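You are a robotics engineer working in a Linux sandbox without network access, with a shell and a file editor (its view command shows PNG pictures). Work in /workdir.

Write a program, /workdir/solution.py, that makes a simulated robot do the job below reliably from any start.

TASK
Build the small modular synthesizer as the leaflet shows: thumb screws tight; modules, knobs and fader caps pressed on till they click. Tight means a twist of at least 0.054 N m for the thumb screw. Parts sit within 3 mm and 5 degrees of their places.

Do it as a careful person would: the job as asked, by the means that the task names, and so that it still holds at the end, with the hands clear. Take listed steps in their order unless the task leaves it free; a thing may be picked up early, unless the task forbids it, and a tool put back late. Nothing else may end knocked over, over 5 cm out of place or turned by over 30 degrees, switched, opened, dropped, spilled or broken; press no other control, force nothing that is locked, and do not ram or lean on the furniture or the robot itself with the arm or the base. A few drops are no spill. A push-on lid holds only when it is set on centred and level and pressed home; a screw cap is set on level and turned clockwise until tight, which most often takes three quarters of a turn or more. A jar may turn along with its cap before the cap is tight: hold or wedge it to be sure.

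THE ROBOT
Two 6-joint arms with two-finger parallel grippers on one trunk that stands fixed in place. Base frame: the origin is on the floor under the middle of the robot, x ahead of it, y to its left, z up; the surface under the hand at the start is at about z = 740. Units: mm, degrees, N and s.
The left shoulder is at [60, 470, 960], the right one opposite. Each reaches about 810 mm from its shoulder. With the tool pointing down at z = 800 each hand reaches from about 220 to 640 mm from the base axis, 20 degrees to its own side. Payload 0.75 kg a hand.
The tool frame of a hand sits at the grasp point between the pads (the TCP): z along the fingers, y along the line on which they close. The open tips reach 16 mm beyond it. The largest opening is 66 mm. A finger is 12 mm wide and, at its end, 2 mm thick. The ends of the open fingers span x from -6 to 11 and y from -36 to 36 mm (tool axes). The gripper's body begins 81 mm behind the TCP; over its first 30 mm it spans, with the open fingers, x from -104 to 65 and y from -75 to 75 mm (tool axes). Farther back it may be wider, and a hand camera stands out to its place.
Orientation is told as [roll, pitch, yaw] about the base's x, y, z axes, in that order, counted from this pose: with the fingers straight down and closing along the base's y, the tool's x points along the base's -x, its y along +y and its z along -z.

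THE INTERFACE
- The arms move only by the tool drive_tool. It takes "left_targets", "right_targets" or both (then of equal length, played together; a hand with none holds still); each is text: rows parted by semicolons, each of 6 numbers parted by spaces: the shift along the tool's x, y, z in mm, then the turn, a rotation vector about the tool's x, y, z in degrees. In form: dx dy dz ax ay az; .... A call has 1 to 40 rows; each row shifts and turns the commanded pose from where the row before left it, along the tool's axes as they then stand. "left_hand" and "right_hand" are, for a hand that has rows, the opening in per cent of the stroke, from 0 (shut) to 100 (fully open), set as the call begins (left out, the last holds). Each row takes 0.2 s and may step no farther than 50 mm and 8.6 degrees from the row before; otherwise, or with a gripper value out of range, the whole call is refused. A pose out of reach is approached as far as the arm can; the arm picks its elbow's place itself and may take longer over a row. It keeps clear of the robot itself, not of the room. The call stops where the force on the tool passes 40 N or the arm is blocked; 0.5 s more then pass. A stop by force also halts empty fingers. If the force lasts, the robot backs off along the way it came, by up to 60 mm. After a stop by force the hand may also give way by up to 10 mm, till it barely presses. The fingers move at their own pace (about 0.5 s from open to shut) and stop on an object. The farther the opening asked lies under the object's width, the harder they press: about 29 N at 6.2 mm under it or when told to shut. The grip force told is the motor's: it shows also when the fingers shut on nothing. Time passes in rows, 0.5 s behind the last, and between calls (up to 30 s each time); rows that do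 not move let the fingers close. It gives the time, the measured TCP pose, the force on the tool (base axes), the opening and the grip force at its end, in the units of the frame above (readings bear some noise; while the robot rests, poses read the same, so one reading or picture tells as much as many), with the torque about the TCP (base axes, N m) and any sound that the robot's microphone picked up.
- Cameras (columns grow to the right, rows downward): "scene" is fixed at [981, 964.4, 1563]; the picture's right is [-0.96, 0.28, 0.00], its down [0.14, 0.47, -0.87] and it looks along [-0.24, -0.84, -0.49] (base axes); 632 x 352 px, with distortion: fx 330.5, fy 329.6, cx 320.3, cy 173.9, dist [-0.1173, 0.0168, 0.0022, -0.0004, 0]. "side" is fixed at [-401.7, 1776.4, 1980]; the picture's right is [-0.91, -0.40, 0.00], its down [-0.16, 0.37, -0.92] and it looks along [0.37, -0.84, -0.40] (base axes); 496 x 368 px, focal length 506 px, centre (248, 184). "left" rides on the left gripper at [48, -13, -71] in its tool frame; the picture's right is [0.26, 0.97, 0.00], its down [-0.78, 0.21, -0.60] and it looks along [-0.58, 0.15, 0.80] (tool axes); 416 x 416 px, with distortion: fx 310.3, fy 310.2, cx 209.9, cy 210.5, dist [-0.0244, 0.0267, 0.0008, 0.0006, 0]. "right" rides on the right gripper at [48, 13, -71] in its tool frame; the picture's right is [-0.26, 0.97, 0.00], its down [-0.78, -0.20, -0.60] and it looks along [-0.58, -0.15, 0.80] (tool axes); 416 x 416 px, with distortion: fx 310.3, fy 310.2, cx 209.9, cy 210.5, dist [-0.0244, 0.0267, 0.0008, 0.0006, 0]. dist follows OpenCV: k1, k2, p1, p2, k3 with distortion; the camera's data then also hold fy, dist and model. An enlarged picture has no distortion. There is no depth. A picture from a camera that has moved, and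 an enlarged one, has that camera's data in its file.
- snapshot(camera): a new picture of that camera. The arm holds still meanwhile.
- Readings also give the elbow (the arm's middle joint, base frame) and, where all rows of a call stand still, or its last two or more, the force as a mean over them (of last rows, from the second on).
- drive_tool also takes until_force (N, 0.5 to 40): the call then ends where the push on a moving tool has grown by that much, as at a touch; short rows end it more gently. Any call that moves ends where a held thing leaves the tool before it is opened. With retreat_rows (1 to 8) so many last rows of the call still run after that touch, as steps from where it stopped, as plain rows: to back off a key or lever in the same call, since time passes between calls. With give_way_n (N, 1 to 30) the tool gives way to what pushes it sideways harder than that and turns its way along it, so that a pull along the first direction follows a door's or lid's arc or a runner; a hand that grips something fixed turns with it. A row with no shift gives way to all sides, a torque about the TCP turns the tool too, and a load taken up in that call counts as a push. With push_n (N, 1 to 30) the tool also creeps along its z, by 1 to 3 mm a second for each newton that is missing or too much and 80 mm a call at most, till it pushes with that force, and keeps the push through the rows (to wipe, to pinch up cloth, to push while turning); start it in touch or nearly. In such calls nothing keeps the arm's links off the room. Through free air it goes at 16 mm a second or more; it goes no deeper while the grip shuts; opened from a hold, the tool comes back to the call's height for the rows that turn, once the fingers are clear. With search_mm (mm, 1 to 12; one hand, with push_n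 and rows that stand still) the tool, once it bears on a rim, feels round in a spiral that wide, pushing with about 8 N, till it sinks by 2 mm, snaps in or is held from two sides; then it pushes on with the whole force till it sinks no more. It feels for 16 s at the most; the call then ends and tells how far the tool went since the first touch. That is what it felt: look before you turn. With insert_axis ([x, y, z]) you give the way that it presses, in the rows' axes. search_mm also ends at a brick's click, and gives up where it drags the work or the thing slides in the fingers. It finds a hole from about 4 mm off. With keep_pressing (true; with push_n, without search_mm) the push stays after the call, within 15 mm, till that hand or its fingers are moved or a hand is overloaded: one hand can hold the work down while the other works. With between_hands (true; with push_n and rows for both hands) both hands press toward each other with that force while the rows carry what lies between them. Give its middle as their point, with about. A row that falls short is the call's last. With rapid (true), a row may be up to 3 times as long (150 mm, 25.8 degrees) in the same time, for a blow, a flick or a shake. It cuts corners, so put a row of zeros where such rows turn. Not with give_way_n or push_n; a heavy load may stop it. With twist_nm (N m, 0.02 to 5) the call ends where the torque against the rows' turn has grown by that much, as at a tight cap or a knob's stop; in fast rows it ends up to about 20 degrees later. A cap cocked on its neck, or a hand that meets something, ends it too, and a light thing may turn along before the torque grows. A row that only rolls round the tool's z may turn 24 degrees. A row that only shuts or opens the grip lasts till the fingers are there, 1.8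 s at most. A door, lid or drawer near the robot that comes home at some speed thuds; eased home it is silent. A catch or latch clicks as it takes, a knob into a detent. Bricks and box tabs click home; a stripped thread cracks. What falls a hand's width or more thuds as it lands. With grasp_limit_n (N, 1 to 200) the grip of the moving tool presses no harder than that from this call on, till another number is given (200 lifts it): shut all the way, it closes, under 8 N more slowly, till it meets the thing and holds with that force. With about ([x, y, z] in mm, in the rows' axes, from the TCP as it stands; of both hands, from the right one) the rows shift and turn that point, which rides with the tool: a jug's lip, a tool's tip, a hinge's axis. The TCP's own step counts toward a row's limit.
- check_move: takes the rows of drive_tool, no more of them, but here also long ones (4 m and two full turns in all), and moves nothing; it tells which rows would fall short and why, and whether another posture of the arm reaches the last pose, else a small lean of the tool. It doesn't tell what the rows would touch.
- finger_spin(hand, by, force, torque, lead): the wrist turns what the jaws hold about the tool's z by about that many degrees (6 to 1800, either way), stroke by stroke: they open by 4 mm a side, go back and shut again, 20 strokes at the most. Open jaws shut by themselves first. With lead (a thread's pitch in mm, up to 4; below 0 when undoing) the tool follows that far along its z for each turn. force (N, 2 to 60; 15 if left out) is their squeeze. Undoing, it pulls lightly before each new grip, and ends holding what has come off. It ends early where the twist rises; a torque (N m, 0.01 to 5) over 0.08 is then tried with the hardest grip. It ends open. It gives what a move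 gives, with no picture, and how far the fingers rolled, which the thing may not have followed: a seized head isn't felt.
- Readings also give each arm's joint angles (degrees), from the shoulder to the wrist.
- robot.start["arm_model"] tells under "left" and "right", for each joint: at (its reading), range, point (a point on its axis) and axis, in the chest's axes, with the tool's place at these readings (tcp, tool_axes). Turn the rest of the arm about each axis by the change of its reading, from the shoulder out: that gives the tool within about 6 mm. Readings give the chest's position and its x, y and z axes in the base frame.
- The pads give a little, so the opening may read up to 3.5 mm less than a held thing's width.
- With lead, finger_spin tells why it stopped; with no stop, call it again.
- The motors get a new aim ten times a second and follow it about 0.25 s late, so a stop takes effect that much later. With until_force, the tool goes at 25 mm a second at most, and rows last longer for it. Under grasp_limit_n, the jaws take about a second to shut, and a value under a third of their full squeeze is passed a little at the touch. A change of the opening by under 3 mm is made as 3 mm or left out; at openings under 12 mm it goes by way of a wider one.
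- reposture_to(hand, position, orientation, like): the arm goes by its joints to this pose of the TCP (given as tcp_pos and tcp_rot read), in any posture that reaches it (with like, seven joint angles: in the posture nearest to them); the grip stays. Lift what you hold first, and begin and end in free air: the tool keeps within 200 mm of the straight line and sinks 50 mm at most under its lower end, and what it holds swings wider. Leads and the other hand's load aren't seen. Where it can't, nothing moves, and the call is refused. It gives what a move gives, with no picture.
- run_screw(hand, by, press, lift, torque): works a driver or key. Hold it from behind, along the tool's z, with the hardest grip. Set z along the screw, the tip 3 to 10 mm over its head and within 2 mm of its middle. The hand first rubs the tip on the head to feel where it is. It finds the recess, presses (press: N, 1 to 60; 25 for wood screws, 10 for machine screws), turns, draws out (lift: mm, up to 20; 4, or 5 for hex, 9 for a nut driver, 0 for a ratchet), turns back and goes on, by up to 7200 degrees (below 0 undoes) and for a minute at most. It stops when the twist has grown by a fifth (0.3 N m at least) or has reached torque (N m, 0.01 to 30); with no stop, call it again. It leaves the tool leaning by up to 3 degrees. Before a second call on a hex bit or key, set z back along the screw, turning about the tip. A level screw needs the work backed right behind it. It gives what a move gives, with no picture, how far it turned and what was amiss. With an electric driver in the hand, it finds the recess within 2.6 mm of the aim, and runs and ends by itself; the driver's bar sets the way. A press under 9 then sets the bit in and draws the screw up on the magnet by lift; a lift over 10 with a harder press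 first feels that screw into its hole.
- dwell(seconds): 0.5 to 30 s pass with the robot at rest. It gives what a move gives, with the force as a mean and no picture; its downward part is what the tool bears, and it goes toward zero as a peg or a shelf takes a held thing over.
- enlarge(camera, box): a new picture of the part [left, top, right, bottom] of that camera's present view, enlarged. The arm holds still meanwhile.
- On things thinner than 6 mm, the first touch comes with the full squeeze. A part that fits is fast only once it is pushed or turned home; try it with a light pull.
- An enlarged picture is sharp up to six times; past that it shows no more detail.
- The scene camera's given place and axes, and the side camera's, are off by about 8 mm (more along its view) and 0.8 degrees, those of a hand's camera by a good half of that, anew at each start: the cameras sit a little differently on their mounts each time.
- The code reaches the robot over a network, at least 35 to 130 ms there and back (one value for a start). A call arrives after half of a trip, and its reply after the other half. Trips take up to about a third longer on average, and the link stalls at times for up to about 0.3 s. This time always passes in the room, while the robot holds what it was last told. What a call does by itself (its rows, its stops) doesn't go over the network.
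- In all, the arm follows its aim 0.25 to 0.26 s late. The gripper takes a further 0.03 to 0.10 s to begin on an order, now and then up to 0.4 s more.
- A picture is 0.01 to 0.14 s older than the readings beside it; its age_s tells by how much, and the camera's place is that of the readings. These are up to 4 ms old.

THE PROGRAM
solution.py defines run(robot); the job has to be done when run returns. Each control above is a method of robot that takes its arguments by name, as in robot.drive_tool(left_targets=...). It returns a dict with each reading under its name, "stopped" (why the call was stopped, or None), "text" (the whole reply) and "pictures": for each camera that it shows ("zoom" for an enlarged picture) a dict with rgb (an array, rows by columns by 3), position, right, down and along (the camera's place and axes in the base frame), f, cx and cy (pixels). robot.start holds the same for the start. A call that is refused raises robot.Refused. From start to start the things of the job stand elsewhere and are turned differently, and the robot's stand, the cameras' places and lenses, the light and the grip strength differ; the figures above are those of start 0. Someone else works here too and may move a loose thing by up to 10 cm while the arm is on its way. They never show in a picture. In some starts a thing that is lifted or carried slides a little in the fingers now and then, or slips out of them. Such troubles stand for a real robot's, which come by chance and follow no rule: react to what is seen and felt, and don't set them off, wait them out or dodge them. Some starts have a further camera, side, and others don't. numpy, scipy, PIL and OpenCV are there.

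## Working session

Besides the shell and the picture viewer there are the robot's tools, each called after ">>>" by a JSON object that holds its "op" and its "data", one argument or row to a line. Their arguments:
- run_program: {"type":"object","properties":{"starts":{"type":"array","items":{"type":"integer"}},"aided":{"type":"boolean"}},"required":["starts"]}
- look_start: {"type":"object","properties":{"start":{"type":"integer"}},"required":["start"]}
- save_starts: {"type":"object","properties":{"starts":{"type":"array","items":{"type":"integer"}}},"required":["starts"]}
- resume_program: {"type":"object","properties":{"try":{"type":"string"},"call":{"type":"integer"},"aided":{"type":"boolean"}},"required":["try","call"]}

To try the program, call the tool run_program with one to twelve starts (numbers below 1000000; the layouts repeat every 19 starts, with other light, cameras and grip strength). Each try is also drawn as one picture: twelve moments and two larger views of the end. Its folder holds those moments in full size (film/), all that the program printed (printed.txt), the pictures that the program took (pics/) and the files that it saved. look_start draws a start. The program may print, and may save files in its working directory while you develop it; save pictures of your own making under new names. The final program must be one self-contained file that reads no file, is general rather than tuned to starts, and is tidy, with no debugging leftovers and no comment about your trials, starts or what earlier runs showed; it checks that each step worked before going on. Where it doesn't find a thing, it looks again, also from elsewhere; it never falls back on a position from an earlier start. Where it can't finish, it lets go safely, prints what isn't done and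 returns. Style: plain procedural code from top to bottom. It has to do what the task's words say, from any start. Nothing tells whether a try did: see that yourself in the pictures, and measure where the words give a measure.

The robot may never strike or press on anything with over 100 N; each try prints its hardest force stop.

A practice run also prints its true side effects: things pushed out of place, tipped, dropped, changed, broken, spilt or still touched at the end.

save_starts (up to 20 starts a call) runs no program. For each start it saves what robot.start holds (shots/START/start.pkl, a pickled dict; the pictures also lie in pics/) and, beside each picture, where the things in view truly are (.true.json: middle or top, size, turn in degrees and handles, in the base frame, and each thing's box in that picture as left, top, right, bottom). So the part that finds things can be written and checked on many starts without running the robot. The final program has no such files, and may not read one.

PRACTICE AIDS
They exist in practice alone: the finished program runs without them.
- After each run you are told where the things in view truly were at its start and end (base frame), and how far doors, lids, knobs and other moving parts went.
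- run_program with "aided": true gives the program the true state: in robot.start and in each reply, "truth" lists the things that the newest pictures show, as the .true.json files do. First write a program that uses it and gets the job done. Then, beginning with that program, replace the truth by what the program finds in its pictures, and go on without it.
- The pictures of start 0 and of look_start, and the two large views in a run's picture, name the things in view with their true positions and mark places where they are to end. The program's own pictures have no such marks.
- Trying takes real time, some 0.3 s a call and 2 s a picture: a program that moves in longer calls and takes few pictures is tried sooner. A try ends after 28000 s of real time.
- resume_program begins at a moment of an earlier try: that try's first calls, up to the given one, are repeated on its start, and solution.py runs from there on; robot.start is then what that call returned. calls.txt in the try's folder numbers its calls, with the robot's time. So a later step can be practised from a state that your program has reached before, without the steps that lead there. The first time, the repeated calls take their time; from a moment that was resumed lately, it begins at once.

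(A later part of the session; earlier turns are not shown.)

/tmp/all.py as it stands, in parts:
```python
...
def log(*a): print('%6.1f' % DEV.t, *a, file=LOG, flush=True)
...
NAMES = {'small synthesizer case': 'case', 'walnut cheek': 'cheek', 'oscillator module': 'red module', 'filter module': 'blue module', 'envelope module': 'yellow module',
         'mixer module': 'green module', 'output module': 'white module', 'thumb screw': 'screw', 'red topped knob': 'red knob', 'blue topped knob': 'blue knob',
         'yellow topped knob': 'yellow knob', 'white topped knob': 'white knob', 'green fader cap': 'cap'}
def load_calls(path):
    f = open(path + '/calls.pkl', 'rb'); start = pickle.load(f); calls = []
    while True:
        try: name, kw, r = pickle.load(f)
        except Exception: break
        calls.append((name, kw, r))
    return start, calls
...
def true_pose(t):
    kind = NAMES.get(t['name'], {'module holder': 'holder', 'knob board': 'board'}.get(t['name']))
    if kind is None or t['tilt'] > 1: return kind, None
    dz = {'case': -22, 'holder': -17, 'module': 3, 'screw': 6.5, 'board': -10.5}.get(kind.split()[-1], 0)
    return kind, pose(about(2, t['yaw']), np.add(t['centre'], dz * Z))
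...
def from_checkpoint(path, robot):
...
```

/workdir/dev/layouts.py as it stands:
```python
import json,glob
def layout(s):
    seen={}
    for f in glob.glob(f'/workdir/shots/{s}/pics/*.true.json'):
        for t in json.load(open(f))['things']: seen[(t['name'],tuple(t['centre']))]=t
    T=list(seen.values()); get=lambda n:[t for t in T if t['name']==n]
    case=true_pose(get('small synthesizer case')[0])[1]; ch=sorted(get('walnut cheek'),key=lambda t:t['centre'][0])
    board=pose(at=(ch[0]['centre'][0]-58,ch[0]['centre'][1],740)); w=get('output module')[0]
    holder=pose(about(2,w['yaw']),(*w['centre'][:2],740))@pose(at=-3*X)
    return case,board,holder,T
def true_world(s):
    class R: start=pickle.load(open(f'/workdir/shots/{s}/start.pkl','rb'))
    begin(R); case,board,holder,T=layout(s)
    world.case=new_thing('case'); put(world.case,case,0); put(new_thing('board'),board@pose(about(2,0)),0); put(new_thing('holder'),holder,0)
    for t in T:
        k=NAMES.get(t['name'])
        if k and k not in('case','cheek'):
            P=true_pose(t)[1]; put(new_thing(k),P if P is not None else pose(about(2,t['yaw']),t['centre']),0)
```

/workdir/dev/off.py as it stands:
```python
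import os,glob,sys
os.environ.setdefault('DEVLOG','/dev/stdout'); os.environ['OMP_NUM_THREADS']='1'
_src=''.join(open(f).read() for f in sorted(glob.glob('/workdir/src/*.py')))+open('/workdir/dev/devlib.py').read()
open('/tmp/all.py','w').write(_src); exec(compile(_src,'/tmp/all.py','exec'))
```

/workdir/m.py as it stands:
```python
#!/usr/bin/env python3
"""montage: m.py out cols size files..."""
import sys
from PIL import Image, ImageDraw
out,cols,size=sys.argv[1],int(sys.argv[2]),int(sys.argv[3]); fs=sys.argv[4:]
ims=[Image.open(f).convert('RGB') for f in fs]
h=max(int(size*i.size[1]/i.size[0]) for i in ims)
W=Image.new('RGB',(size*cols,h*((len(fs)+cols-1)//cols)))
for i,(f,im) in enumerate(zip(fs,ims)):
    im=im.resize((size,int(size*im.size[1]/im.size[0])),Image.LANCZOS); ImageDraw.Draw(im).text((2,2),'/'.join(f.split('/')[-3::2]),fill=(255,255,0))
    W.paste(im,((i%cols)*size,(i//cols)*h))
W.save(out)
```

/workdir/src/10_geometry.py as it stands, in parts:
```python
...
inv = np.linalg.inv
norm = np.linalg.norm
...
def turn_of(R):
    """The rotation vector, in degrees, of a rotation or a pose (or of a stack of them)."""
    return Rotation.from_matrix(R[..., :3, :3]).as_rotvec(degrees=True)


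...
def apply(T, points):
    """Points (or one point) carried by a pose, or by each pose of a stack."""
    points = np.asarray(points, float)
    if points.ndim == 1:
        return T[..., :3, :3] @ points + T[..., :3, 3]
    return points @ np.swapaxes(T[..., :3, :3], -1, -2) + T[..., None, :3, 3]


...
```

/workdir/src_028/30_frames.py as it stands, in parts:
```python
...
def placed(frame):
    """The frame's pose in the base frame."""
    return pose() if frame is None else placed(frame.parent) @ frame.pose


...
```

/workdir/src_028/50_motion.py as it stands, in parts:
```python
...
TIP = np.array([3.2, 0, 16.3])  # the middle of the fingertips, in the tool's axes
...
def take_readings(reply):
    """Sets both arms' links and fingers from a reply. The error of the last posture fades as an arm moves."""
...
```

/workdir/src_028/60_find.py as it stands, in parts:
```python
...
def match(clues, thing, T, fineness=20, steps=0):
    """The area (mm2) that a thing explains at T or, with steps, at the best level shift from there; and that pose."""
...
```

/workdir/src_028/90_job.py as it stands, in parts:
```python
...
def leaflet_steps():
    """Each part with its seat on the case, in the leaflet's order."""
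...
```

```bash
cd /workdir && dev/seg 028_start46 290 345 'XXXX' 170 | head -90
```

```text
 290.9 . r 13 [ 403.8 -107.3 835.4] lag [-0.02 0.64 -0.47 0.4 -0.05 0.2 ] F [ -9. -11. -1.] w 15.1 24.8
 290.9 view 97 watch 1_finger:0.74 -1_finger:0.10 case:0.91 board:0.86 cheek:0.88 screw:0.84
 290.9 cheek [ 405.2 -107.4 820.3] yaw -98.1 tilt 2.1 in tool [-0.22 0.04 15.01] [ 0.04 0.02 -1. ]
 292.0 . r 2 [ 408. -105.2 828.2] lag [-0.21 0.05 0.94 0.11 -0.65 -0.35] F [2. 2. 2.] w 15.1 25.5
 293.0 . r 2 [ 406.6 -108.4 816.9] lag [-0.06 0.08 0.03 0.04 -0.24 -0.31] F [2. 3. 2.] w 15.1 25.4
 294.0 . r 2 [ 406.4 -103.9 808.8] lag [-0.04 0.06 0.13 -0.21 -0.25 -0.08] F [-2. -2. 3.] w 15.1 25.0
 294.0 view 98 watch 1_finger:0.74 -1_finger:0.10 case:0.94 board:0.93 cheek:0.92 screw:0.73
 294.0 cheek [ 406.2 -102.9 794. ] yaw -99.3 tilt 0.8 in tool [ 0.25 -0.03 14.72] [ 0.04 0.02 -1. ]
 295.2 . r 2 [ 408.8 -101.2 806.1] lag [-0.05 0.41 -0.59 0.21 0.31 -0.1 ] F [-7. -8. 1.] w 15.1 24.9
 296.1 . r 2 [ 409.5 -100.2 804.8] lag [-0.05 -0.09 0.13 0.15 -0.29 0.31] F [ -9. -10. 0.] w 15.1 24.9
 297.1 . r 2 [ 410.5 -100.4 806.6] lag [ 0.05 -0.16 -0.14 0.08 0.15 0.52] F [-12. -12. 0.] w 15.1 24.7
 298.1 . r 2 [ 410.6 -100.4 806.6] lag [ 0.05 -0.14 -0.25 0.31 0.32 0.36] F [-4. -6. 1.] w 15.1 25.2
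 299.1 . r 2 [ 409.9 -100.9 806.6] lag [ 0.08 -0.12 -0.21 0.22 0.13 -0.06] F [-3. -3. -1.] w 15.1 25.0
 300.1 . r 2 [ 409.8 -101.1 804.9] lag [ 0.25 -0.1 0.19 -0.19 -0.17 0.01] F [5. 3. 4.] w 15.1 25.0
 300.1 rel [ 0.58 0.71 19.33 -0.6 0.79 -0.22]
 301.1 . r 2 [ 409.9 -101. 804.7] lag [ 0.08 -0.09 0.61 0.26 -0.75 -0.39] F [4. 2. 8.] w 15.1 24.8
 301.1 rel [ 0.46 0.81 19.19 -0.57 0.82 -0.22]
 301.1 PECK cheek [0. 0. 0.] [ 0.46 0.81 19.19 -0.57 0.82 -0.22] [4. 2. 8.]
 302.3 . r 3 [ 407.9 -101. 805. ] lag [ 0.07 -1.72 0.45 -0.15 0.32 -0.55] F [ 7. 7. -6.] w 15.1 25.6
 303.5 . r 3 [ 406.3 -107.4 824.8] lag [ 0.07 -0.85 -0.33 -0.43 0.41 0.01] F [ 8. 8. -5.] w 15.1 25.3
 304.6 . r 3 [ 408. -106.9 820. ] lag [ 0.07 0.65 -0.22 -0.12 -0.35 -0.02] F [2. 1. 3.] w 15.1 25.2
 305.6 . r 2 [ 407.6 -105.4 808.6] lag [ 0.04 0.09 -0.21 0.3 -0.4 -0.18] F [-4. -3. 2.] w 15.1 24.5
 305.6 view 99 watch 1_finger:0.74 -1_finger:0.10 case:0.92 board:0.91 cheek:0.94 screw:0.86
 305.6 cheek [ 406.9 -105. 794.1] yaw -99.0 tilt 0.2 in tool [ 0.78 -0.11 14.5 ] [ 0.04 0.02 -1. ]
 306.8 . r 2 [ 408.9 -101.6 805.3] lag [ 0.04 0.18 -0.17 0.13 -0.34 -0.21] F [-6. -6. 1.] w 15.1 24.7
 307.8 . r 2 [ 408.9 -101.6 805.3] lag [ 0.03 0.25 -0.14 0.15 -0.42 -0.26] F [-5. -6. 0.] w 15.1 24.9
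 308.7 . r 2 [ 410. -100.4 804.7] lag [ 0.02 0.2 -0.21 0.12 0.19 0.31] F [4. 3. 4.] w 15.1 24.5
 309.7 . r 2 [ 410. -100.4 804.8] lag [ 0.01 0.18 -0.65 0.07 0.72 0.51] F [6. 4. 0.] w 15.1 24.9
 310.7 . r 2 [ 407.5 -101.1 804.9] lag [ 0. 0.16 -0.63 -0.24 0.1 -0.23] F [-3. -4. -2.] w 15.1 25.1
 311.7 . r 2 [ 409. -101.2 805.6] lag [ 0.01 0.5 -0.07 -0.08 -0.75 -0.43] F [-7. -7. 1.] w 15.1 24.9
 311.7 rel [ 1. -0.51 20.33 -0.25 0.99 -0.35]
 312.7 . r 2 [ 411.1 -100.8 804.6] lag [ 0.02 0.7 -0.04 0.24 -0.19 0.05] F [-6. -5. 5.] w 15.1 25.2
 312.7 rel [ 0.28 1.63 19.26 0.25 1.18 0.23]
 313.7 . r 2 [ 410.7 -100.2 803.7] lag [-0.03 0.81 0.01 0.32 -0.29 0.19] F [-7. -9. 11.] w 15.1 24.9
 313.7 rel [-0.3 1.03 18.36 0.16 1.22 0.23]
 313.7 PECK cheek [0. 0. 0.] [-0.3 1.03 18.36 0.16 1.22 0.23] [-7. -9. 11.]
 314.9 . r 3 [ 410.4 -100.3 805.8] lag [-0. -1.55 0.05 0.19 0.35 0.18] F [ 8. 6. -7.] w 15.1 25.1
 316.1 . r 3 [ 409.3 -106. 826.6] lag [ 0.01 -0.84 0.02 -0.16 0.44 -0.43] F [ 7. 6. -6.] w 15.1 24.9
 317.2 . r 3 [ 408.9 -106.1 820. ] lag [ 0.01 0.69 0.05 -0.12 -0.17 -0.17] F [-0. -1. 2.] w 15.1 25.0
 318.2 . r 2 [ 407.9 -103.3 811.2] lag [-0.16 0.42 0. 0.21 -0.28 -0.17] F [-2. -2. 2.] w 15.1 25.0
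 318.2 view 100 watch 1_finger:0.74 -1_finger:0.10 case:0.94 board:0.93 cheek:0.94 screw:0.83
 318.2 cheek [ 406.7 -102.6 797. ] yaw -98.7 tilt 1.9 in tool [ 1.31 -0.16 14.26] [ 0.07 0.02 -1. ]
 319.4 . r 2 [ 409.9 -100.1 804. ] lag [-0.1 -0.02 -0.09 0.14 -0. 0.01] F [-10. -11. 1.] w 15.1 25.2
 320.4 . r 2 [410. -99.9 804.8] lag [-0.08 0.15 -0.33 0.06 0.17 0.14] F [ -9. -11. -1.] w 15.1 25.6
 321.4 . r 2 [410.4 -99.6 804.6] lag [-0.06 0.13 0.49 0.05 -0.51 0.59] F [3. 1. 2.] w 15.1 25.2
 321.4 rel [-0.47 -0.09 19.59 1.2 -0.4 0.51]
 322.4 . r 2 [410.6 -99.7 803.8] lag [-0.04 0.69 0.01 0.06 -0.11 0.51] F [2. 2. 8.] w 15.1 24.9
 322.4 rel [-0.45 0.15 18.87 1.26 -0.35 0.43]
 322.4 PECK cheek [0. 0. 0.] [-0.45 0.15 18.87 1.26 -0.35 0.43] [2. 2. 8.]
 323.5 . r 3 [ 408.5 -101.3 805.6] lag [-0.02 -1.16 -0.78 -0.08 0.72 -0.38] F [11. 11. -5.] w 15.1 25.2
 324.7 . r 3 [ 408.1 -106. 824.4] lag [-0.29 -0.81 -0.7 0.08 0.68 -0.21] F [ 7. 7. -5.] w 15.1 24.9
 325.9 . r 3 [ 409.3 -106.1 822.4] lag [-0.07 1.13 -0.46 -0.37 -0.19 0.24] F [2. 2. 4.] w 15.1 24.7
 327.1 . r 3 [ 407.4 -106.5 804.8] lag [-0.05 -0.41 -0.01 0.15 -0.95 -0.07] F [-8. -9. 2.] w 15.1 25.1
 327.1 view 101 watch 1_finger:0.74 -1_finger:0.10 case:0.90 board:0.91 cheek:0.96 screw:0.85
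 327.1 cheek [ 405.1 -106. 790.7] yaw -98.8 tilt 1.5 in tool [ 1.85 -0.2 14.15] [ 0.1 0.02 -0.99]
 328.3 . r 2 [ 410.9 -101.4 805.7] lag [ 0. 0.24 -0.34 -0. 0.08 -0.1 ] F [-7. -7. 1.] w 15.1 24.9
 329.2 . r 2 [ 412.7 -101.3 804.8] lag [ 0.14 0.25 0.08 0.07 -0.14 0.23] F [-9. -8. 1.] w 15.1 24.8
 329.2 rel [ 0.72 1.71 20.05 1.74 0.79 0.15]
 330.3 . r 2 [ 412.6 -101.5 804.5] lag [0.14 0.62 0.08 0.27 0.21 0.18] F [-5. -6. 2.] w 15.1 25.0
 330.3 rel [ 0.89 1.54 19.74 1.58 0.8 0.05]
 331.3 . r 2 [ 412.3 -101.4 803.8] lag [ 0.08 0.61 0.38 0.34 -0.28 -0.11] F [-8. -8. 7.] w 15.1 25.0
 331.3 rel [ 0.9 1.15 19.07 1.35 0.6 -0.14]
 332.3 . r 2 [ 412. -101. 803.] lag [ 0.19 0.67 0.53 -0.11 -0.72 -0.02] F [-10. -11. 13.] w 15.1 25.3
 332.3 rel [ 0.54 0.68 18.32 0.85 0.63 -0.11]
 332.3 PECK cheek [1.2 0. 0. ] [ 0.54 0.68 18.32 0.85 0.63 -0.11] [-10. -11. 13.]
 333.5 . r 3 [ 410.4 -101.9 803.4] lag [ 0.15 -1.78 0.54 -0.14 0.06 -0.43] F [10. 9. -4.] w 15.1 24.9
 334.7 . r 3 [ 409.3 -106.7 822.8] lag [ 0.08 -1.03 -0.2 -0.37 0.55 0.14] F [10. 10. -5.] w 15.1 25.2
 335.9 . r 3 [ 410.6 -106.7 818.5] lag [ 0.07 0.79 -0.5 -0.12 0.18 0.14] F [2. 3. 3.] w 15.1 25.5
 336.9 . r 2 [ 408.3 -105.4 807.6] lag [ 0.06 0.07 -0.29 -0.06 -0.69 -0.06] F [-3. -3. 2.] w 15.1 25.5
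 336.9 view 102 watch 1_finger:0.74 -1_finger:0.10 case:0.93 board:0.94 cheek:0.96 screw:0.83
 336.9 cheek [ 405.3 -104.8 793.9] yaw -99.0 tilt 3.1 in tool [ 2.36 -0.23 13.93] [ 0.14 0.03 -0.99]
 338.0 . r 2 [ 412.1 -101.5 805. ] lag [-0.13 0.51 -0.77 0.29 0.25 -0.24] F [-10. -9. 0.] w 15.1 25.0
 339.0 . r 2 [ 412.6 -100.7 804.8] lag [-0.04 0.14 -0.09 0.06 -0.45 0.54] F [-4. -4. 2.] w 15.1 25.5
 340.0 . r 2 [ 412.9 -100.7 804.8] lag [ 0. 0.12 -0.07 0.1 -0.27 0.72] F [-10. -10. 3.] w 15.1 25.1
 341.0 . r 2 [ 413.1 -100.6 804.7] lag [ 0.01 -0.04 0.19 0.17 -0.45 0.45] F [-13. -13. 3.] w 15.1 24.9
 342.0 . r 2 [ 413.7 -100.4 804.7] lag [ 0.04 0.45 0.27 0.19 -0.4 0.06] F [-12. -13. 8.] w 15.3 24.8
 342.0 rel [-0.64 1.23 20.41 0.91 0.58 -0.04]
 342.0 PECK cheek [-1.07 0.9 0. ] [-0.64 1.23 20.41 0.91 0.58 -0.04] [-12. -13. 8.]
 343.2 . r 3 [ 414.3 -101.2 805.4] lag [ 0.14 -1.76 0.37 0.19 0.37 -0.42] F [ 9. 7. -6.] w 15.3 24.5
 344.4 . r 3 [ 411.5 -106. 825.6] lag [ 0.09 -0.97 0.34 -0.38 0.13 -1. ] F [-0. -0. -6.] w 15.1 25.2
```

```bash
cd /workdir && ls runs/028_start46 | head -20; ls runs/028_start46 | grep -E '(098|101|106|138)'; python3 m.py /tmp/a.jpg 2 600 runs/028_start46/f098.jpg runs/028_start46/f106.jpg runs/028_start46/v098.jpg runs/028_start46/f138.jpg
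```

```text
calls.pkl
calls.txt
cp_s1.pkl
cp_s10.pkl
cp_s11.pkl
cp_s2.pkl
cp_s3.pkl
cp_s4.pkl
cp_s5.pkl
cp_s6.pkl
cp_s7.pkl
cp_s8.pkl
cp_s9.pkl
cp_survey.pkl
f001.jpg
f012.jpg
f015.jpg
f018.jpg
f021.jpg
f024.jpg
v098.jpg
v101.jpg
v106.jpg
v138.jpgTraceback (most recent call last):
  File "/workdir/m.py", line 6, in <module>
    ims=[Image.open(f).convert('RGB') for f in fs]
         ~~~~~~~~~~^^^
    fp = builtins.open(filename, "rb")
FileNotFoundError: [Errno 2] No such file or directory: 'runs/028_start46/f098.jpg'
```

View /tmp/a.jpg

```text
The path /tmp/a.jpg does not exist. Please provide a valid path.
```

```bash
cd /workdir && python3 m.py /tmp/a.jpg 2 600 runs/028_start46/v097.jpg runs/028_start46/v098.jpg runs/028_start46/v106.jpg runs/028_start46/v138.jpg; cat dev/ff.py | head -30
```

```text
"""ff.py run pattern: list fit pictures whose log line matches"""
import sys,re
n=0
for l in open(sys.argv[1]+'/log.txt'):
    w=l.split()
    if len(w)>2 and w[1]=='view': n=int(w[2])
    elif len(w)>1 and w[1]=='fits':
        n+=1
        if re.search(sys.argv[2],l): print('%s/f%03d.jpg'%(sys.argv[1],n)); print(n,l[:170].rstrip(),file=sys.stderr)
```

View /tmp/a.jpg

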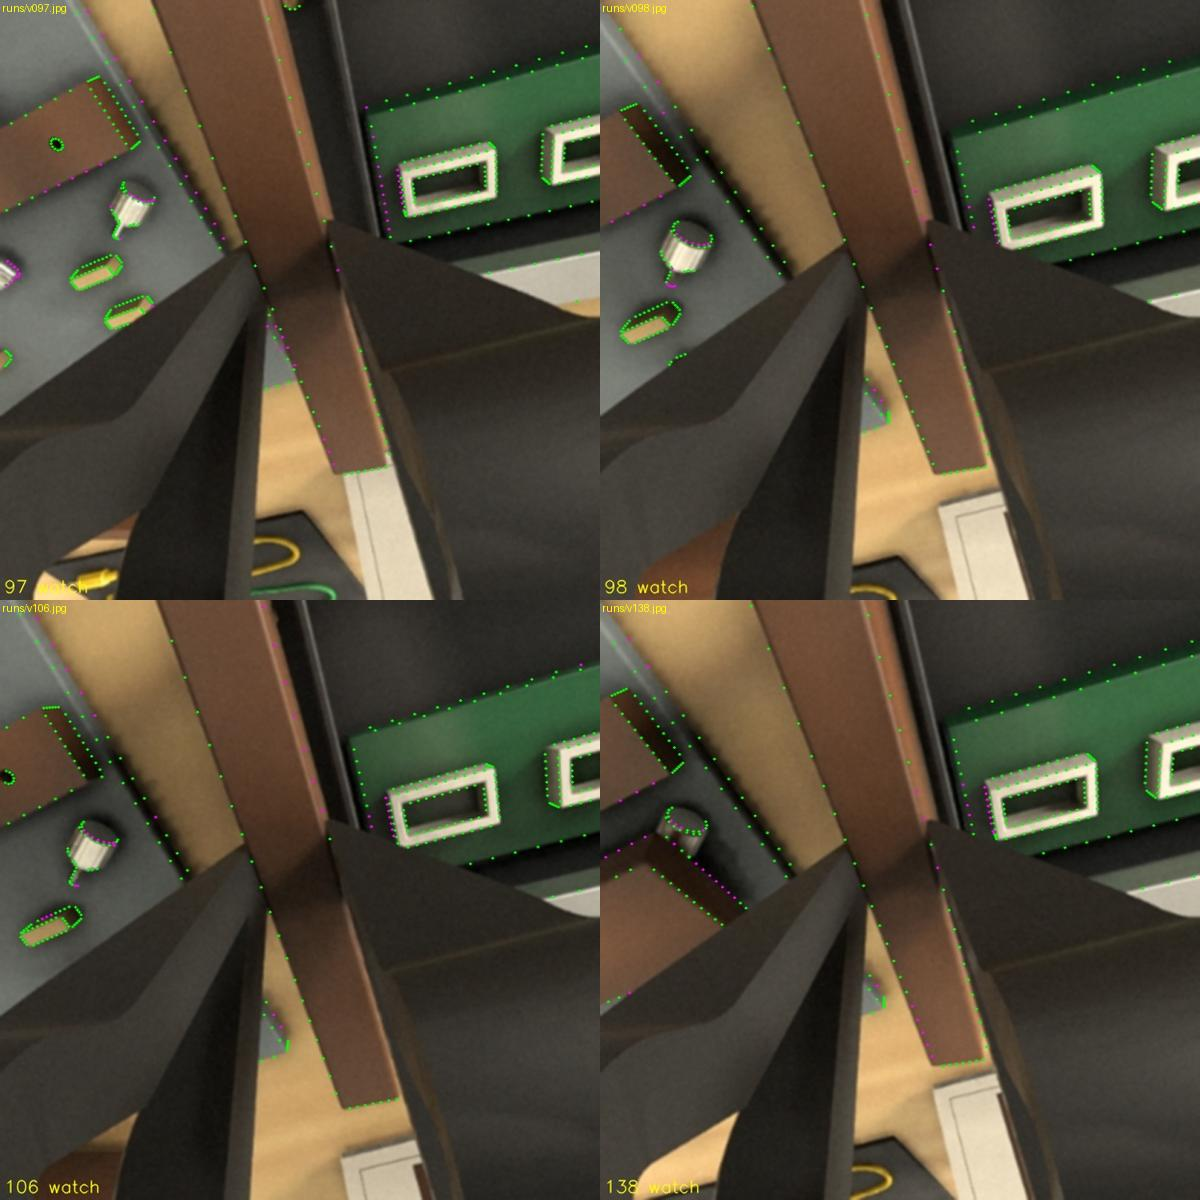

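```bash
cd /workdir; grep -a -E 'cheek|case' runs/028_start46/log.txt | grep -a -i -E 'true|truth' | head -5; cat dev/cmp.py | head -40; ls runs/028_start46 | grep -v jpg
```

```text
1590.5 REFIT case True 1.0 [-0.23 -0.32 -0.    0.    0.    0.13]
import sys
exec(open('/workdir/dev/off.py').read()); exec(open('/workdir/dev/layouts.py').read())
for run in sys.argv[1:]:
    s=int(run.split('start')[1].strip('/'))%19
    from_checkpoint(f'/workdir/runs/{run}/cp_survey.pkl',None)
    case,board,holder,T=layout(s)
    A=case@inv(placed(world.case)); print(run,'layout',s,'frame',step_between(placed(world.case),case))
    used=set()
    for t in T:
        k=NAMES.get(t['name'])
        if not k or k=='case': continue
        c=[(norm((A@placed(x))[:2,3]-t['centre'][:2]),i) for i,x in enumerate(world.things) if x.name==k and x.known]
        d,i=min(c) if c else (999,-1); used.add(i)
        x=world.things[i]; tl=angle_between(placed(x)[:3,2],Z)
        if d>10 or abs(tl-t['tilt'])>6: print('  BAD',k,t['centre'],'tilt',t['tilt'],'d %.1f'%d,where(x))
    print('  unmatched',[where(x) for i,x in enumerate(world.things) if i not in used and x.name in NAMES.values() and x.name!='case'])
calls.pkl
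calls.txt
cp_s1.pkl
cp_s10.pkl
cp_s11.pkl
cp_s2.pkl
cp_s3.pkl
cp_s4.pkl
cp_s5.pkl
cp_s6.pkl
cp_s7.pkl
cp_s8.pkl
cp_s9.pkl
cp_survey.pkl
film
film.png
log.txt
pics
printed.txt
solution.py
```

```bash
cd /workdir && cat dev/full.py; cat dev/devlib.py 2>/dev/null | head -120; ls dev
```

```text
_run = run
def run(robot):
    import traceback
    try: _run(Recorder(robot))
    except Exception: log('CRASH', traceback.format_exc()); raise
# ---------------------------------------------------------------- dev only
import pickle, time, os
np.set_printoptions(precision=2, suppress=True, linewidth=220)
LOG = open(os.environ.get('DEVLOG', 'log.txt'), 'a')
DEV = Record(n=0, t=0, calls=0, truth=[], reply=None, save=True)
def log(*a): print('%6.1f' % DEV.t, *a, file=LOG, flush=True)
def log_reply(arm, r, aim, rows):
    DEV.t = r['time']; DEV.reply = r
    extra = [l for l in r['text'].split('\n') if not l.startswith(('left_', 'right_', 'time', 'stops so', 'chest', 'head', 'left joints', 'right joints'))]
    log('   .', arm.name[0], rows, apply(placed(arm.tool), TIP).round(1), 'lag', (aim - arm.links.angles), 'F', arm.force.round(0), 'w', arm.width, r[arm.name + '_grip_force'], *extra)
def draw(view, text=''):
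    im = cv2.resize(np.clip(view.rgb, 0, 255).astype(np.uint8), (624, 624), interpolation=cv2.INTER_CUBIC)[..., ::-1].copy(); z = 624 / view.size[0]
    if hasattr(view, 'edges'):
        for u, f in zip(project(view, view.edges.point) * 0 + view.edges.pixel, view.found):
            cv2.circle(im, tuple(np.round(((u + .5) * z - .5) * 16).astype(int)), 14, (0, 255, 0) if f else (255, 0, 255), -1, cv2.LINE_AA, 4)
    cv2.putText(im, text, (4, 616), 0, .6, (0, 255, 255), 1, cv2.LINE_AA)
    return im
def where(t):
    T = placed(t); return '%s %s yaw %.1f tilt %.1f' % (t.name, T[:3, 3].round(1), heading(T[:3, 0]), angle_between(T[:3, 2], Z))
class Recorder:
    def __init__(s, robot):
        s.robot, s.start, s.Refused, s.f = robot, robot.start, robot.Refused, open('calls.pkl', 'wb'); pickle.dump(robot.start, s.f)
    def __getattr__(s, name):
        def call(**kw):
            r = getattr(s.robot, name)(**kw); DEV.calls += 1
            pics = {k: {**p, 'rgb': cv2.imencode('.png', p['rgb'])[1]} for k, p in (r.get('pictures') or {}).items()}
            pickle.dump((name, kw, {**r, 'pictures': pics}), s.f); s.f.flush()
            if r.get('truth'): DEV.truth = r['truth']
            return r
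        return call


NAMES = {'small synthesizer case': 'case', 'walnut cheek': 'cheek', 'oscillator module': 'red module', 'filter module': 'blue module', 'envelope module': 'yellow module',
         'mixer module': 'green module', 'output module': 'white module', 'thumb screw': 'screw', 'red topped knob': 'red knob', 'blue topped knob': 'blue knob',
         'yellow topped knob': 'yellow knob', 'white topped knob': 'white knob', 'green fader cap': 'cap'}
def load_calls(path):
    f = open(path + '/calls.pkl', 'rb'); start = pickle.load(f); calls = []
    while True:
        try: name, kw, r = pickle.load(f)
        except Exception: break
        calls.append((name, kw, r))
    return start, calls
def decoded(p): return {**p, 'rgb': cv2.imdecode(p['rgb'], 1)}
def true_pose(t):
    kind = NAMES.get(t['name'], {'module holder': 'holder', 'knob board': 'board'}.get(t['name']))
    if kind is None or t['tilt'] > 1: return kind, None
    dz = {'case': -22, 'holder': -17, 'module': 3, 'screw': 6.5, 'board': -10.5}.get(kind.split()[-1], 0)
    return kind, pose(about(2, t['yaw']), np.add(t['centre'], dz * Z))
def sheet(ims, path, cols=3):
    ims = ims + [ims[0] * 0] * (-len(ims) % cols)
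    cv2.imwrite(path, np.vstack([np.hstack(ims[i:i + cols]) for i in range(0, len(ims), cols)]))
def wire(im, view, thing, T, colour, text=''):
    z = im.shape[1] / view.size[0]
    for c in thing.shape['corners'][:4 if thing.family in ('module', 'case', 'board') else 3]:
        u = (project(view, apply(T, c)) + .5) * z - .5
        for a, b in BLOCK_EDGES: cv2.line(im, tuple(np.clip(u[a] * 8, -1e6, 1e6).astype(int)), tuple(np.clip(u[b] * 8, -1e6, 1e6).astype(int)), colour, 1, cv2.LINE_AA, 3)
    cv2.putText(im, text, tuple(np.clip(project(view, T[:3, 3]) * z + 10, -1e4, 1e4).astype(int)), 0, .5, (255, 255, 255), 1, cv2.LINE_AA)
def colour_stats(v, stats, but=()):
    likeness(v); sc = scene_of(known_things(but)); px = grid(np.arange(0, v.size[0], 2), np.arange(0, v.size[1], 2)); _, first, facing = rendered(v, sc, px)
    paint = sc['paint'][first]; seen = colours_at(v.rgb, px)
    for k, n in enumerate(PAINTS):
        for up in (0, 1):
            m = cv2.erode(np.uint8((paint == k) & ((facing[..., 2] > .7) == up)), np.ones((3, 3))) > 0
            if m.sum() > 8: stats.setdefault((n, up), []).append(np.median(np.log(seen[m] + 12) - v.tint, 0))
def show_stats(stats):
    for (n, up), a in sorted(stats.items()):
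        a = np.array(a); g = a - np.log(np.add(PAINT[n], 12)); l = g.mean(1); c = g - l[:, None]
        print('%-7s' % n, 'top ' if up else 'side', '%3d' % len(a), (np.exp(np.median(a, 0)) - 12).round(0), 'light', np.percentile(l, [3, 50, 97]), 'chroma', np.median(c, 0), 'sd', c.std(0))
def log_view(view, text=''):
    DEV.n += 1
    log('view', DEV.n, text, ' '.join('%s:%.2f' % (t.name.replace(' ', '_'), t.support) for t in known_things() if t.support is not None))
    if DEV.save: cv2.imwrite('v%03d.jpg' % DEV.n, draw(view, '%d %s' % (DEV.n, text)))
def log_fits(thing, all_clues, fits):
    log('fits', thing.name, ' | '.join('s%.2f a%.2f %s tilt %.0f hz %.0f hx %.0f' % (f.support, f.area, f.pose[:3, 3].round(0), angle_between(f.pose[:3, 2], Z), heading(f.pose[:3, 2]), heading(f.pose[:3, 0])) for f in fits[:1] + [g for g in fits if norm(step_between(g.pose, fits[0].pose)[:5]) > 25 or thing.family == 'module' and norm(step_between(g.pose, fits[0].pose)) > 25][:1]))
    if DEV.save:
        saved = belief(); ims = []; put(thing, fits[0].pose, 0)
        for c in all_clues: fit(c.view, [thing]); ims.append(draw(c.view, thing.name))
        restore(saved); thing.known = False; DEV.n += 1; cv2.imwrite('f%03d.jpg' % DEV.n, np.hstack(ims[-2:]))
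def log_plan(thing, ends, cost, checks):
    log('plan', where(thing), 'cost %.1f checks %d' % (cost, checks), ' > '.join('%s %s lean %.0f/%.0f op %.0f' % (e.arm.name[0], e.target[:3, 3].round(), angle_between(e.tool[:3, 2], -Z), np.arcsin(e.tool[2, 1]) / DEG, e.opening - e.width) for e in ends))
def checkpoint(tag):
    robot, world.robot = world.robot, None
    pickle.dump((world, DEV.n), open('cp_%s.pkl' % tag, 'wb')); world.robot = robot; log('CHECKPOINT', tag, 'call', DEV.calls)
def from_checkpoint(path, robot):
    w, DEV.n = pickle.load(open(path, 'rb')) if isinstance(path, str) else pickle.loads(path); vars(world).update(vars(w)); world.robot = robot
    vars(world).setdefault('work_poses', {}); vars(world).setdefault('edge', 250)
    for t in world.things:
        if t.name.startswith('finger'): t.name, t.family = t.family + ' finger', 'finger'
        t.shape = SHAPES[t.name]; vars(t).setdefault('missed', False); vars(t).setdefault('seat', None)
        if vars(t).pop('fitted', False): t.seat, t.known = inv(placed(world.case)) @ placed(t), False
        if t.seat is not None: world.case.shape = joined(world.case.shape, t.shape, t.seat[:3, 3])
    for a in world.arms:
        if not hasattr(a, 'lens'): a.lens = load_calls(os.path.dirname(path))[0]['pictures'][a.name]
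def resume(run, tag, robot):
    from_checkpoint('/workdir/runs/%s/cp_%s.pkl' % (run, tag), Recorder(robot)); take_readings(robot.start)
def log_watch(arm, thing, view):
    log_view(view, 'watch'); H = inv(placed(arm.tool)) @ placed(thing); log('      ', where(thing), 'in tool', H[:3, 3] - TIP, H[:3, 2])
def recorded_views(run, tag, first=0, last=9999):
    """All pictures of a run as frozen views, with the calibration of a checkpoint: (call, time, view)"""
    start, calls = load_calls('/workdir/runs/' + run); from_checkpoint('/workdir/runs/%s/cp_%s.pkl' % (run, tag), None); out = []; t = 0
    for k, (name, kw, r) in enumerate(calls[:last]):
        if 'left_tcp_pos' in r and name != 'snapshot' and name != 'enlarge': take_readings(r); t = r['time']
        elif k >= first: out.append((k, t, frozen(view_of(getattr(world, kw['camera']), decoded(list(r['pictures'].values())[0])))))
    return out
ba.pkl
ba.py
band.py
base0.py
cal.py
cams.pkl
cmp.py
devlib.py
dry.py
e1.py
e2.py
e3.py
e4.py
e5.py
e6.py
elib.py
f1.py
f2.py
f3.py
f4.py
ff.py
fing.pkl
fing.py
fingers.pkl
full.py
layouts.py
lg
lint.py
off.py
pecks.py
plot.py
replay.py
res.py
seg
sfit.py
show.py
sub.py
t1.py
t2.py
t3.py
t4.py
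tim.py
top.py
v0.py
views_012_start21.pkl
views_012_start26.pkl
views_012_start36.pkl
x0.py
```

```bash
cd /workdir && cat > dev/perr.py <<'E'
"""perr.py FAMILY RUN...: estimated against true offset at each peck (aided runs)"""
import sys,re
exec(open('/workdir/dev/off.py').read())
for run in sys.argv[2:]:
    start,calls=load_calls('/workdir/runs/'+run); from_checkpoint('/workdir/runs/%s/cp_survey.pkl'%run,None)
    P={}
    for l in open('/workdir/runs/%s/log.txt'%run,errors='ignore'):
        m=re.match(r'\s*([\d.]+) PECK (.*?) \[(.*?)\] \[(.*?)\]',l)
        if m and m[2].endswith(sys.argv[1]): P[m[1]]=(m[2],np.array(m[4].split(),float))
    case=board=None
    for name,kw,r in calls:
        if name in('snapshot','enlarge'):
            arm=getattr(world,kw['camera']); tool=placed(arm.tool); tr=r.get('truth') or []
            case=next((t for t in tr if NAMES.get(t['name'])=='case'),case)
            continue
        take_readings(r); t='%.1f'%r['time']
        if t in P:
            k,est=P.pop(t); c=[x for x in tr if NAMES.get(x['name'])==k]
            if not c: continue
            x=min(c,key=lambda x:norm(x['centre']-tool[:3,3])); D=placed(arm.tool)@inv(tool)
            C=true_pose(case)[1]
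            if C is None: continue
            p=apply(inv(C),apply(D,np.array(x['centre'],float)))
            s=min((s for kk,s in leaflet_steps() if kk==k),key=lambda s:norm(s[:2,3]-p[:2])); o=p-s[:3,3]
            if norm(o[:2])>15: continue
            yaw=(x['yaw']+turn_of(D)[2]-case['yaw']+90)%180-90
            print(run[-2:],t,arm.name[0],'est',est[[0,1,2,5]].round(1),'true',np.r_[o,yaw].round(1),'err',(np.r_[o,yaw]-est[[0,1,2,5]]).round(1),'tilt',x['tilt'])
E
python3 dev/perr.py cheek 028_start46 028_start44 028_start47 028_start74 028_start43 028_start48| sed 's/  */ /g'
```

```text
46 301.1 r est [ 0.5 0.8 19.2 -0.2] true [-0.4 3.2 19. -0.9] err [-0.8 2.4 -0.2 -0.7] tilt 2
46 313.7 r est [-0.3 1. 18.4 0.2] true [-1.5 3.6 18.2 0.2] err [-1.2 2.6 -0.2 0. ] tilt 2
46 322.4 r est [-0.4 0.2 18.9 0.4] true [-1.3 4.1 17.5 0.1] err [-0.9 4. -1.3 -0.3] tilt 0
46 332.3 r est [ 0.5 0.7 18.3 -0.1] true [-0.9 5.1 17.4 -0.3] err [-1.4 4.5 -0.9 -0.2] tilt 1
46 342.0 r est [-0.6 1.2 20.4 -0. ] true [-2. 7.5 19. -1. ] err [-1.3 6.3 -1.4 -1. ] tilt 0
46 353.6 r est [ 0.8 -3.3 19.3 -0.1] true [-0.4 2.2 18.2 -0.7] err [-1.2 5.5 -1.2 -0.6] tilt 2
46 365.2 r est [ 0.1 0.5 19.3 0.3] true [-0.6 6.6 17.8 -0.6] err [-0.7 6.1 -1.5 -0.8] tilt 2
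46 374.7 r est [-1.5 0.6 21.8 -0.3] true [-2.2 7.8 20. -0.9] err [-0.7 7.2 -1.9 -0.6] tilt 1
46 382.2 r est [ 0.3 -0.8 20.6 0.3] true [ 0.6 6.4 17.8 0.1] err [ 0.3 7.2 -2.7 -0.2] tilt 2
46 392.8 r est [-1.3 1.6 21.4 0.3] true [-2. 9.3 18. -0.9] err [-0.7 7.7 -3.3 -1.2] tilt 1
46 403.4 r est [-0.4 -4.1 22.5 0.1] true [-0.7 4. 18.1 -0.5] err [-0.4 8. -4.3 -0.6] tilt 1
46 449.1 r est [-1.1 0.9 18.3 0.2] true [-2.4 2.9 17.7 -0.6] err [-1.4 2.1 -0.6 -0.8] tilt 1
46 461.9 r est [-0.5 1. 18.6 0.2] true [-1. 4.6 17.4 0.1] err [-0.6 3.5 -1.2 -0.1] tilt 1
46 474.6 r est [-0.6 -0.9 18.8 0.5] true [-1.3 3.1 18. 0.4] err [-0.7 4. -0.8 -0.1] tilt 1
46 484.5 r est [ 0.7 0.7 19.3 0.3] true [ 0.2 4.6 18. 0.2] err [-0.4 3.9 -1.3 -0.1] tilt 2
46 496.1 r est [-0.5 1.3 20.1 -0.2] true [-1.4 5.9 18.8 -0.8] err [-0.9 4.7 -1.3 -0.6] tilt 1
46 507.2 r est [-0.2 -0.8 19.4 0.4] true [-1. 4.9 17.4 -0.1] err [-0.8 5.7 -1.9 -0.5] tilt 0
46 518.8 r est [ 0.8 1.7 21.2 0.2] true [ 0.2 8.1 19.7 -0.9] err [-0.6 6.5 -1.5 -1.1] tilt 1
46 528.5 r est [-1.2 0. 22. 0.3] true [-1.8 6.9 19.5 -0.3] err [-0.6 6.8 -2.5 -0.6] tilt 2
46 539.0 r est [ 1.9 -2.2 20. 0.1] true [ 1.4 5.8 17.7 -0.6] err [-0.5 8. -2.3 -0.7] tilt 3
46 548.6 r est [-0.9 -0.3 21.5 0.3] true [-1.8 8.8 18.3 -0.8] err [-1. 9.1 -3.2 -1.1] tilt 2
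46 555.3 r est [-0.2 -2.3 21.4 0.1] true [ 0.4 7.5 17.5 -0. ] err [ 0.6 9.8 -3.8 -0.2] tilt 1
46 612.7 r est [-0.3 -0.6 0.8 -0.1] true [-0.8 1.6 0.6 -1.1] err [-0.5 2.3 -0.2 -1. ] tilt 3
46 722.3 l est [ 0.2 -1.5 -2.2 -0. ] true [ 1.2 -1.8 -0.2 0.9] err [ 1. -0.2 1.9 1. ] tilt 6
44 295.4 r est [ 1. 2. 15.9 -0.4] true [ 1.2 2.7 18. -0.3] err [0.2 0.7 2.1 0.1] tilt 2
44 313.4 r est [ 0.4 0.5 -0.8 0. ] true [ 0.6 0.5 1.6 -0.3] err [ 0.2 -0. 2.3 -0.3] tilt 3
44 388.4 l est [-0.2 1.7 16.9 -0.2] true [ 1. -2.8 17.9 -1.1] err [ 1.3 -4.6 1. -0.9] tilt 2
44 397.7 l est [-0.2 0.8 17. -0. ] true [ 0.4 -4.3 18.2 -0.5] err [ 0.6 -5.1 1.3 -0.4] tilt 1
44 407.0 l est [-0.3 -0.1 17.1 0. ] true [-0.2 -5.9 17.5 -0.8] err [ 0.1 -5.8 0.4 -0.8] tilt 0
44 418.2 l est [ 0.6 0.6 17.3 0.2] true [ 0.7 -4.8 17.8 -1. ] err [ 0.2 -5.4 0.5 -1.2] tilt 1
44 430.6 l est [-1.4 2.7 17.4 0.2] true [-0.5 -2.5 18.6 -0.6] err [ 0.9 -5.1 1.2 -0.8] tilt 1
44 443.0 l est [-1. 1.7 16.9 -0.1] true [-0.4 -3.7 17.4 -1.9] err [ 0.6 -5.4 0.5 -1.8] tilt 1
44 455.4 l est [ 0.3 5.4 16.9 -0.3] true [-0.2 -0. 18.1 -2.3] err [-0.5 -5.4 1.2 -2. ] tilt 0
44 465.0 l est [-0.8 2.1 16.5 -0.2] true [-1.6 -3.7 18.1 -1.8] err [-0.8 -5.8 1.6 -1.6] tilt 1
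44 477.2 l est [ 2. 1.5 16.4 0.4] true [ 1.3 -4. 18. -0.7] err [-0.7 -5.6 1.6 -1. ] tilt 0
44 486.9 l est [-2.2 3.6 16.2 0.2] true [-2.7 -2.1 17.5 -1.4] err [-0.5 -5.6 1.3 -1.6] tilt 1
44 499.4 l est [ 0.2 0.4 16.5 0.4] true [-0.5 -5.4 17.8 -1.4] err [-0.7 -5.9 1.3 -1.8] tilt 2
44 554.0 l est [-0.4 0.2 -0.5 0.1] true [-0.8 -0. -0.3 -1.1] err [-0.5 -0.2 0.2 -1.2] tilt 1
47 310.2 r est [-2.4 -3.1 -4.7 0.4] true [-3.7 -1.8 -5.2 1.4] err [-1.3 1.3 -0.5 1. ] tilt 6
47 322.5 r est [-0.8 1.4 12.3 0.1] true [-0.7 5. 16.2 0.3] err [0. 3.6 3.9 0.2] tilt 3
47 390.3 r est [0. 0.4 3.2 0.5] true [-2.2 -0.9 0.3 -0.7] err [-2.3 -1.3 -2.9 -1.2] tilt 5
74 439.9 r est [-1.3 -0.5 16.2 0.5] true [-3. 0.7 16.7 -1.1] err [-1.7 1.2 0.5 -1.6] tilt 4
74 449.9 r est [-0.8 -0.8 16.4 0.5] true [-1.8 1. 15.9 -0.3] err [-1. 1.8 -0.5 -0.9] tilt 1
74 460.8 r est [ 0.2 -0.2 18.6 0.2] true [-0.2 2.4 18.8 -0.8] err [-0.4 2.5 0.3 -1. ] tilt 2
74 473.7 r est [-0.1 -0.2 17.8 0.3] true [-0.3 2.6 18.3 -0.4] err [-0.2 2.8 0.4 -0.7] tilt 2
74 485.6 r est [-1. 1.1 19.8 0. ] true [-1.9 5.6 18.9 -0.8] err [-1. 4.5 -0.9 -0.8] tilt 0
74 499.7 r est [-0.4 -4.2 0.7 0. ] true [-0. 0.6 0.5 -0.9] err [ 0.3 4.8 -0.2 -0.9] tilt 2
74 664.7 l est [ 0.5 -0.1 16.9 0.1] true [ 0.6 2.1 16.5 0. ] err [ 0.1 2.3 -0.4 -0.1] tilt 2
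74 683.5 l est [ 1.1 -0.5 0.3 -0.2] true [ 1. 1.1 -1.6 -0.5] err [-0.1 1.6 -1.9 -0.4] tilt 2
43 303.7 r est [ 0.8 3.2 17.7 -0.1] true [-0.2 2. 18.9 -0.9] err [-1. -1.2 1.1 -0.8] tilt 2
43 317.3 r est [ 0.6 4.5 17.3 -0. ] true [-0.4 4.5 18.6 -0.1] err [-1.1 -0. 1.3 -0.1] tilt 3
43 332.1 r est [ 0.3 0.5 -0.5 -0. ] true [-0.7 1.1 0.6 0.3] err [-1.1 0.6 1.1 0.3] tilt 1
43 414.2 l est [ 0.1 -0.8 -1.7 -0.1] true [ 0.4 -1.1 0.1 0.2] err [ 0.3 -0.3 1.8 0.3] tilt 2
48 381.1 r est [0.4 0.7 0.1 0.3] true [-0.3 1.7 0.7 0.2] err [-0.7 1. 0.6 -0.1] tilt 2
48 465.4 l est [-0. 0.9 -0.2 0. ] true [ 0.4 -1.4 -0. 0.3] err [ 0.4 -2.3 0.1 0.3] tilt 2
```

```bash
cd /workdir && cat > /tmp/q.py <<'E'
import sys,re
exec(open('/workdir/dev/off.py').read())
run=sys.argv[1]; t0,t1=map(float,sys.argv[2:4])
start,calls=load_calls('/workdir/runs/'+run); from_checkpoint('/workdir/runs/%s/cp_survey.pkl'%run,None); t=0
for name,kw,r in calls:
    if name in('snapshot','enlarge'):
        if t0<t<t1:
            arm=getattr(world,kw['camera']); tool=placed(arm.tool); tr=r.get('truth') or []
            case=next((x for x in tr if NAMES.get(x['name'])=='case'),None)
            x=min([x for x in tr if NAMES.get(x['name'])==sys.argv[4]],key=lambda x:norm(x['centre']-tool[:3,3]))
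            print(t,case and (case['centre'],case['yaw']),x['centre'],x['yaw'],x['tilt'],'in tool',(apply(inv(tool),np.array(x['centre']))-TIP).round(1),'toolz',tool[:3,2].round(2))
    else: take_readings(r); t=r['time']
E
python3 /tmp/q.py 028_start46 279 404 cheek; dev/seg 028_start46 279 404 | grep 'in tool'
```

```text
280.2 ([433.0, 43.0, 762.0], -99.0) [438.0, -255.0, 772.0] 0.0 0 in tool [-5.7 -2.7 59.9] toolz [-0.   -0.01 -1.  ]
285.9 ([433.0, 43.0, 762.0], -99.0) [438.0, -255.0, 772.0] 0.0 0 in tool [-6.2 -6.4 14.3] toolz [-0.01 -0.01 -1.  ]
290.9 ([433.0, 43.0, 762.0], -99.0) [410.0, -103.0, 821.0] -99.0 2 in tool [-5.9  5.5 14.1] toolz [-0.04 -0.02 -1.  ]
294.0 ([433.0, 43.0, 762.0], -99.0) [411.0, -99.0, 794.0] -100.0 2 in tool [-5.4  5.4 14.8] toolz [-0.03  0.04 -1.  ]
305.6 ([433.0, 43.0, 762.0], -99.0) [412.0, -101.0, 794.0] -99.0 2 in tool [-5.3  5.3 14.5] toolz [-0.05  0.02 -1.  ]
318.2 ([433.0, 43.0, 762.0], -99.0) [413.0, -99.0, 796.0] -99.0 0 in tool [-6.1  5.1 15.1] toolz [-0.04  0.03 -1.  ]
327.1 ([433.0, 43.0, 762.0], -99.0) [412.0, -102.0, 790.0] -99.0 1 in tool [-6.   5.4 14.5] toolz [-0.08  0.02 -1.  ]
336.9 ([433.0, 43.0, 762.0], -99.0) [414.0, -101.0, 793.0] -100.0 0 in tool [-7.3  5.4 14.2] toolz [-0.09  0.04 -1.  ]
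346.5 ([433.0, 43.0, 762.0], -99.0) [417.0, -99.0, 799.0] -99.0 2 in tool [-6.7  5.4 14. ] toolz [-0.12  0.06 -0.99]
358.2 ([433.0, 43.0, 762.0], -99.0) [417.0, -100.0, 797.0] -100.0 2 in tool [-6.8  4.8 14. ] toolz [-0.11  0.06 -0.99]
369.6 ([433.0, 43.0, 762.0], -99.0) [417.0, -101.0, 794.0] -100.0 1 in tool [-7.3  5.  13.3] toolz [-0.14  0.05 -0.99]
379.0 ([433.0, 43.0, 762.0], -99.0) [419.0, -101.0, 799.0] -98.0 2 in tool [-8.2  4.2 13.4] toolz [-0.2   0.06 -0.98]
386.7 ([433.0, 43.0, 762.0], -99.0) [420.0, -99.0, 798.0] -101.0 1 in tool [-8.6  5.2 13. ] toolz [-0.22  0.09 -0.97]
397.1 ([433.0, 43.0, 762.0], -99.0) [420.0, -100.0, 794.0] -100.0 1 in tool [-9.3  4.9 12.4] toolz [-0.26  0.09 -0.96]
 280.2 cheek [ 431.8 -260.6 771.6] yaw -0.4 tilt 0.5 in tool [ 0. 3.22 60.52] [ 0.01 -0. -1. ]
 285.9 cheek [ 431.3 -260.5 771.3] yaw -0.1 tilt 1.8 in tool [-0.52 -0.02 15.15] [ 0.04 -0.02 -1. ]
 290.9 cheek [ 405.2 -107.4 820.3] yaw -98.1 tilt 2.1 in tool [-0.22 0.04 15.01] [ 0.04 0.02 -1. ]
 294.0 cheek [ 406.2 -102.9 794. ] yaw -99.3 tilt 0.8 in tool [ 0.25 -0.03 14.72] [ 0.04 0.02 -1. ]
 305.6 cheek [ 406.9 -105. 794.1] yaw -99.0 tilt 0.2 in tool [ 0.78 -0.11 14.5 ] [ 0.04 0.02 -1. ]
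 318.2 cheek [ 406.7 -102.6 797. ] yaw -98.7 tilt 1.9 in tool [ 1.31 -0.16 14.26] [ 0.07 0.02 -1. ]
 327.1 cheek [ 405.1 -106. 790.7] yaw -98.8 tilt 1.5 in tool [ 1.85 -0.2 14.15] [ 0.1 0.02 -0.99]
 336.9 cheek [ 405.3 -104.8 793.9] yaw -99.0 tilt 3.1 in tool [ 2.36 -0.23 13.93] [ 0.14 0.03 -0.99]
 346.5 cheek [ 409.1 -102.8 799.9] yaw -98.4 tilt 1.7 in tool [ 2.29 -0.23 13.88] [ 0.14 0.02 -0.99]
 358.2 cheek [ 408.6 -103. 797.9] yaw -99.1 tilt 2.6 in tool [ 2.74 -0.24 13.9 ] [ 0.16 0.03 -0.99]
 369.6 cheek [ 407.7 -103.9 794.8] yaw -99.3 tilt 4.6 in tool [ 3.02 -0.23 13.6 ] [ 0.22 0.03 -0.97]
 379.0 cheek [ 409.3 -103.2 801.3] yaw -97.8 tilt 2.3 in tool [ 2.9 -0.22 13.13] [ 0.24 0.03 -0.97]
 386.7 cheek [ 409.6 -101.8 800.7] yaw -99.7 tilt 3.5 in tool [ 3. -0.17 12.78] [ 0.29 0.04 -0.96]
 397.1 cheek [ 409.3 -102.5 797.8] yaw -99.3 tilt 3.3 in tool [ 2.99 -0.07 11.68] [ 0.32 0.05 -0.95]
```

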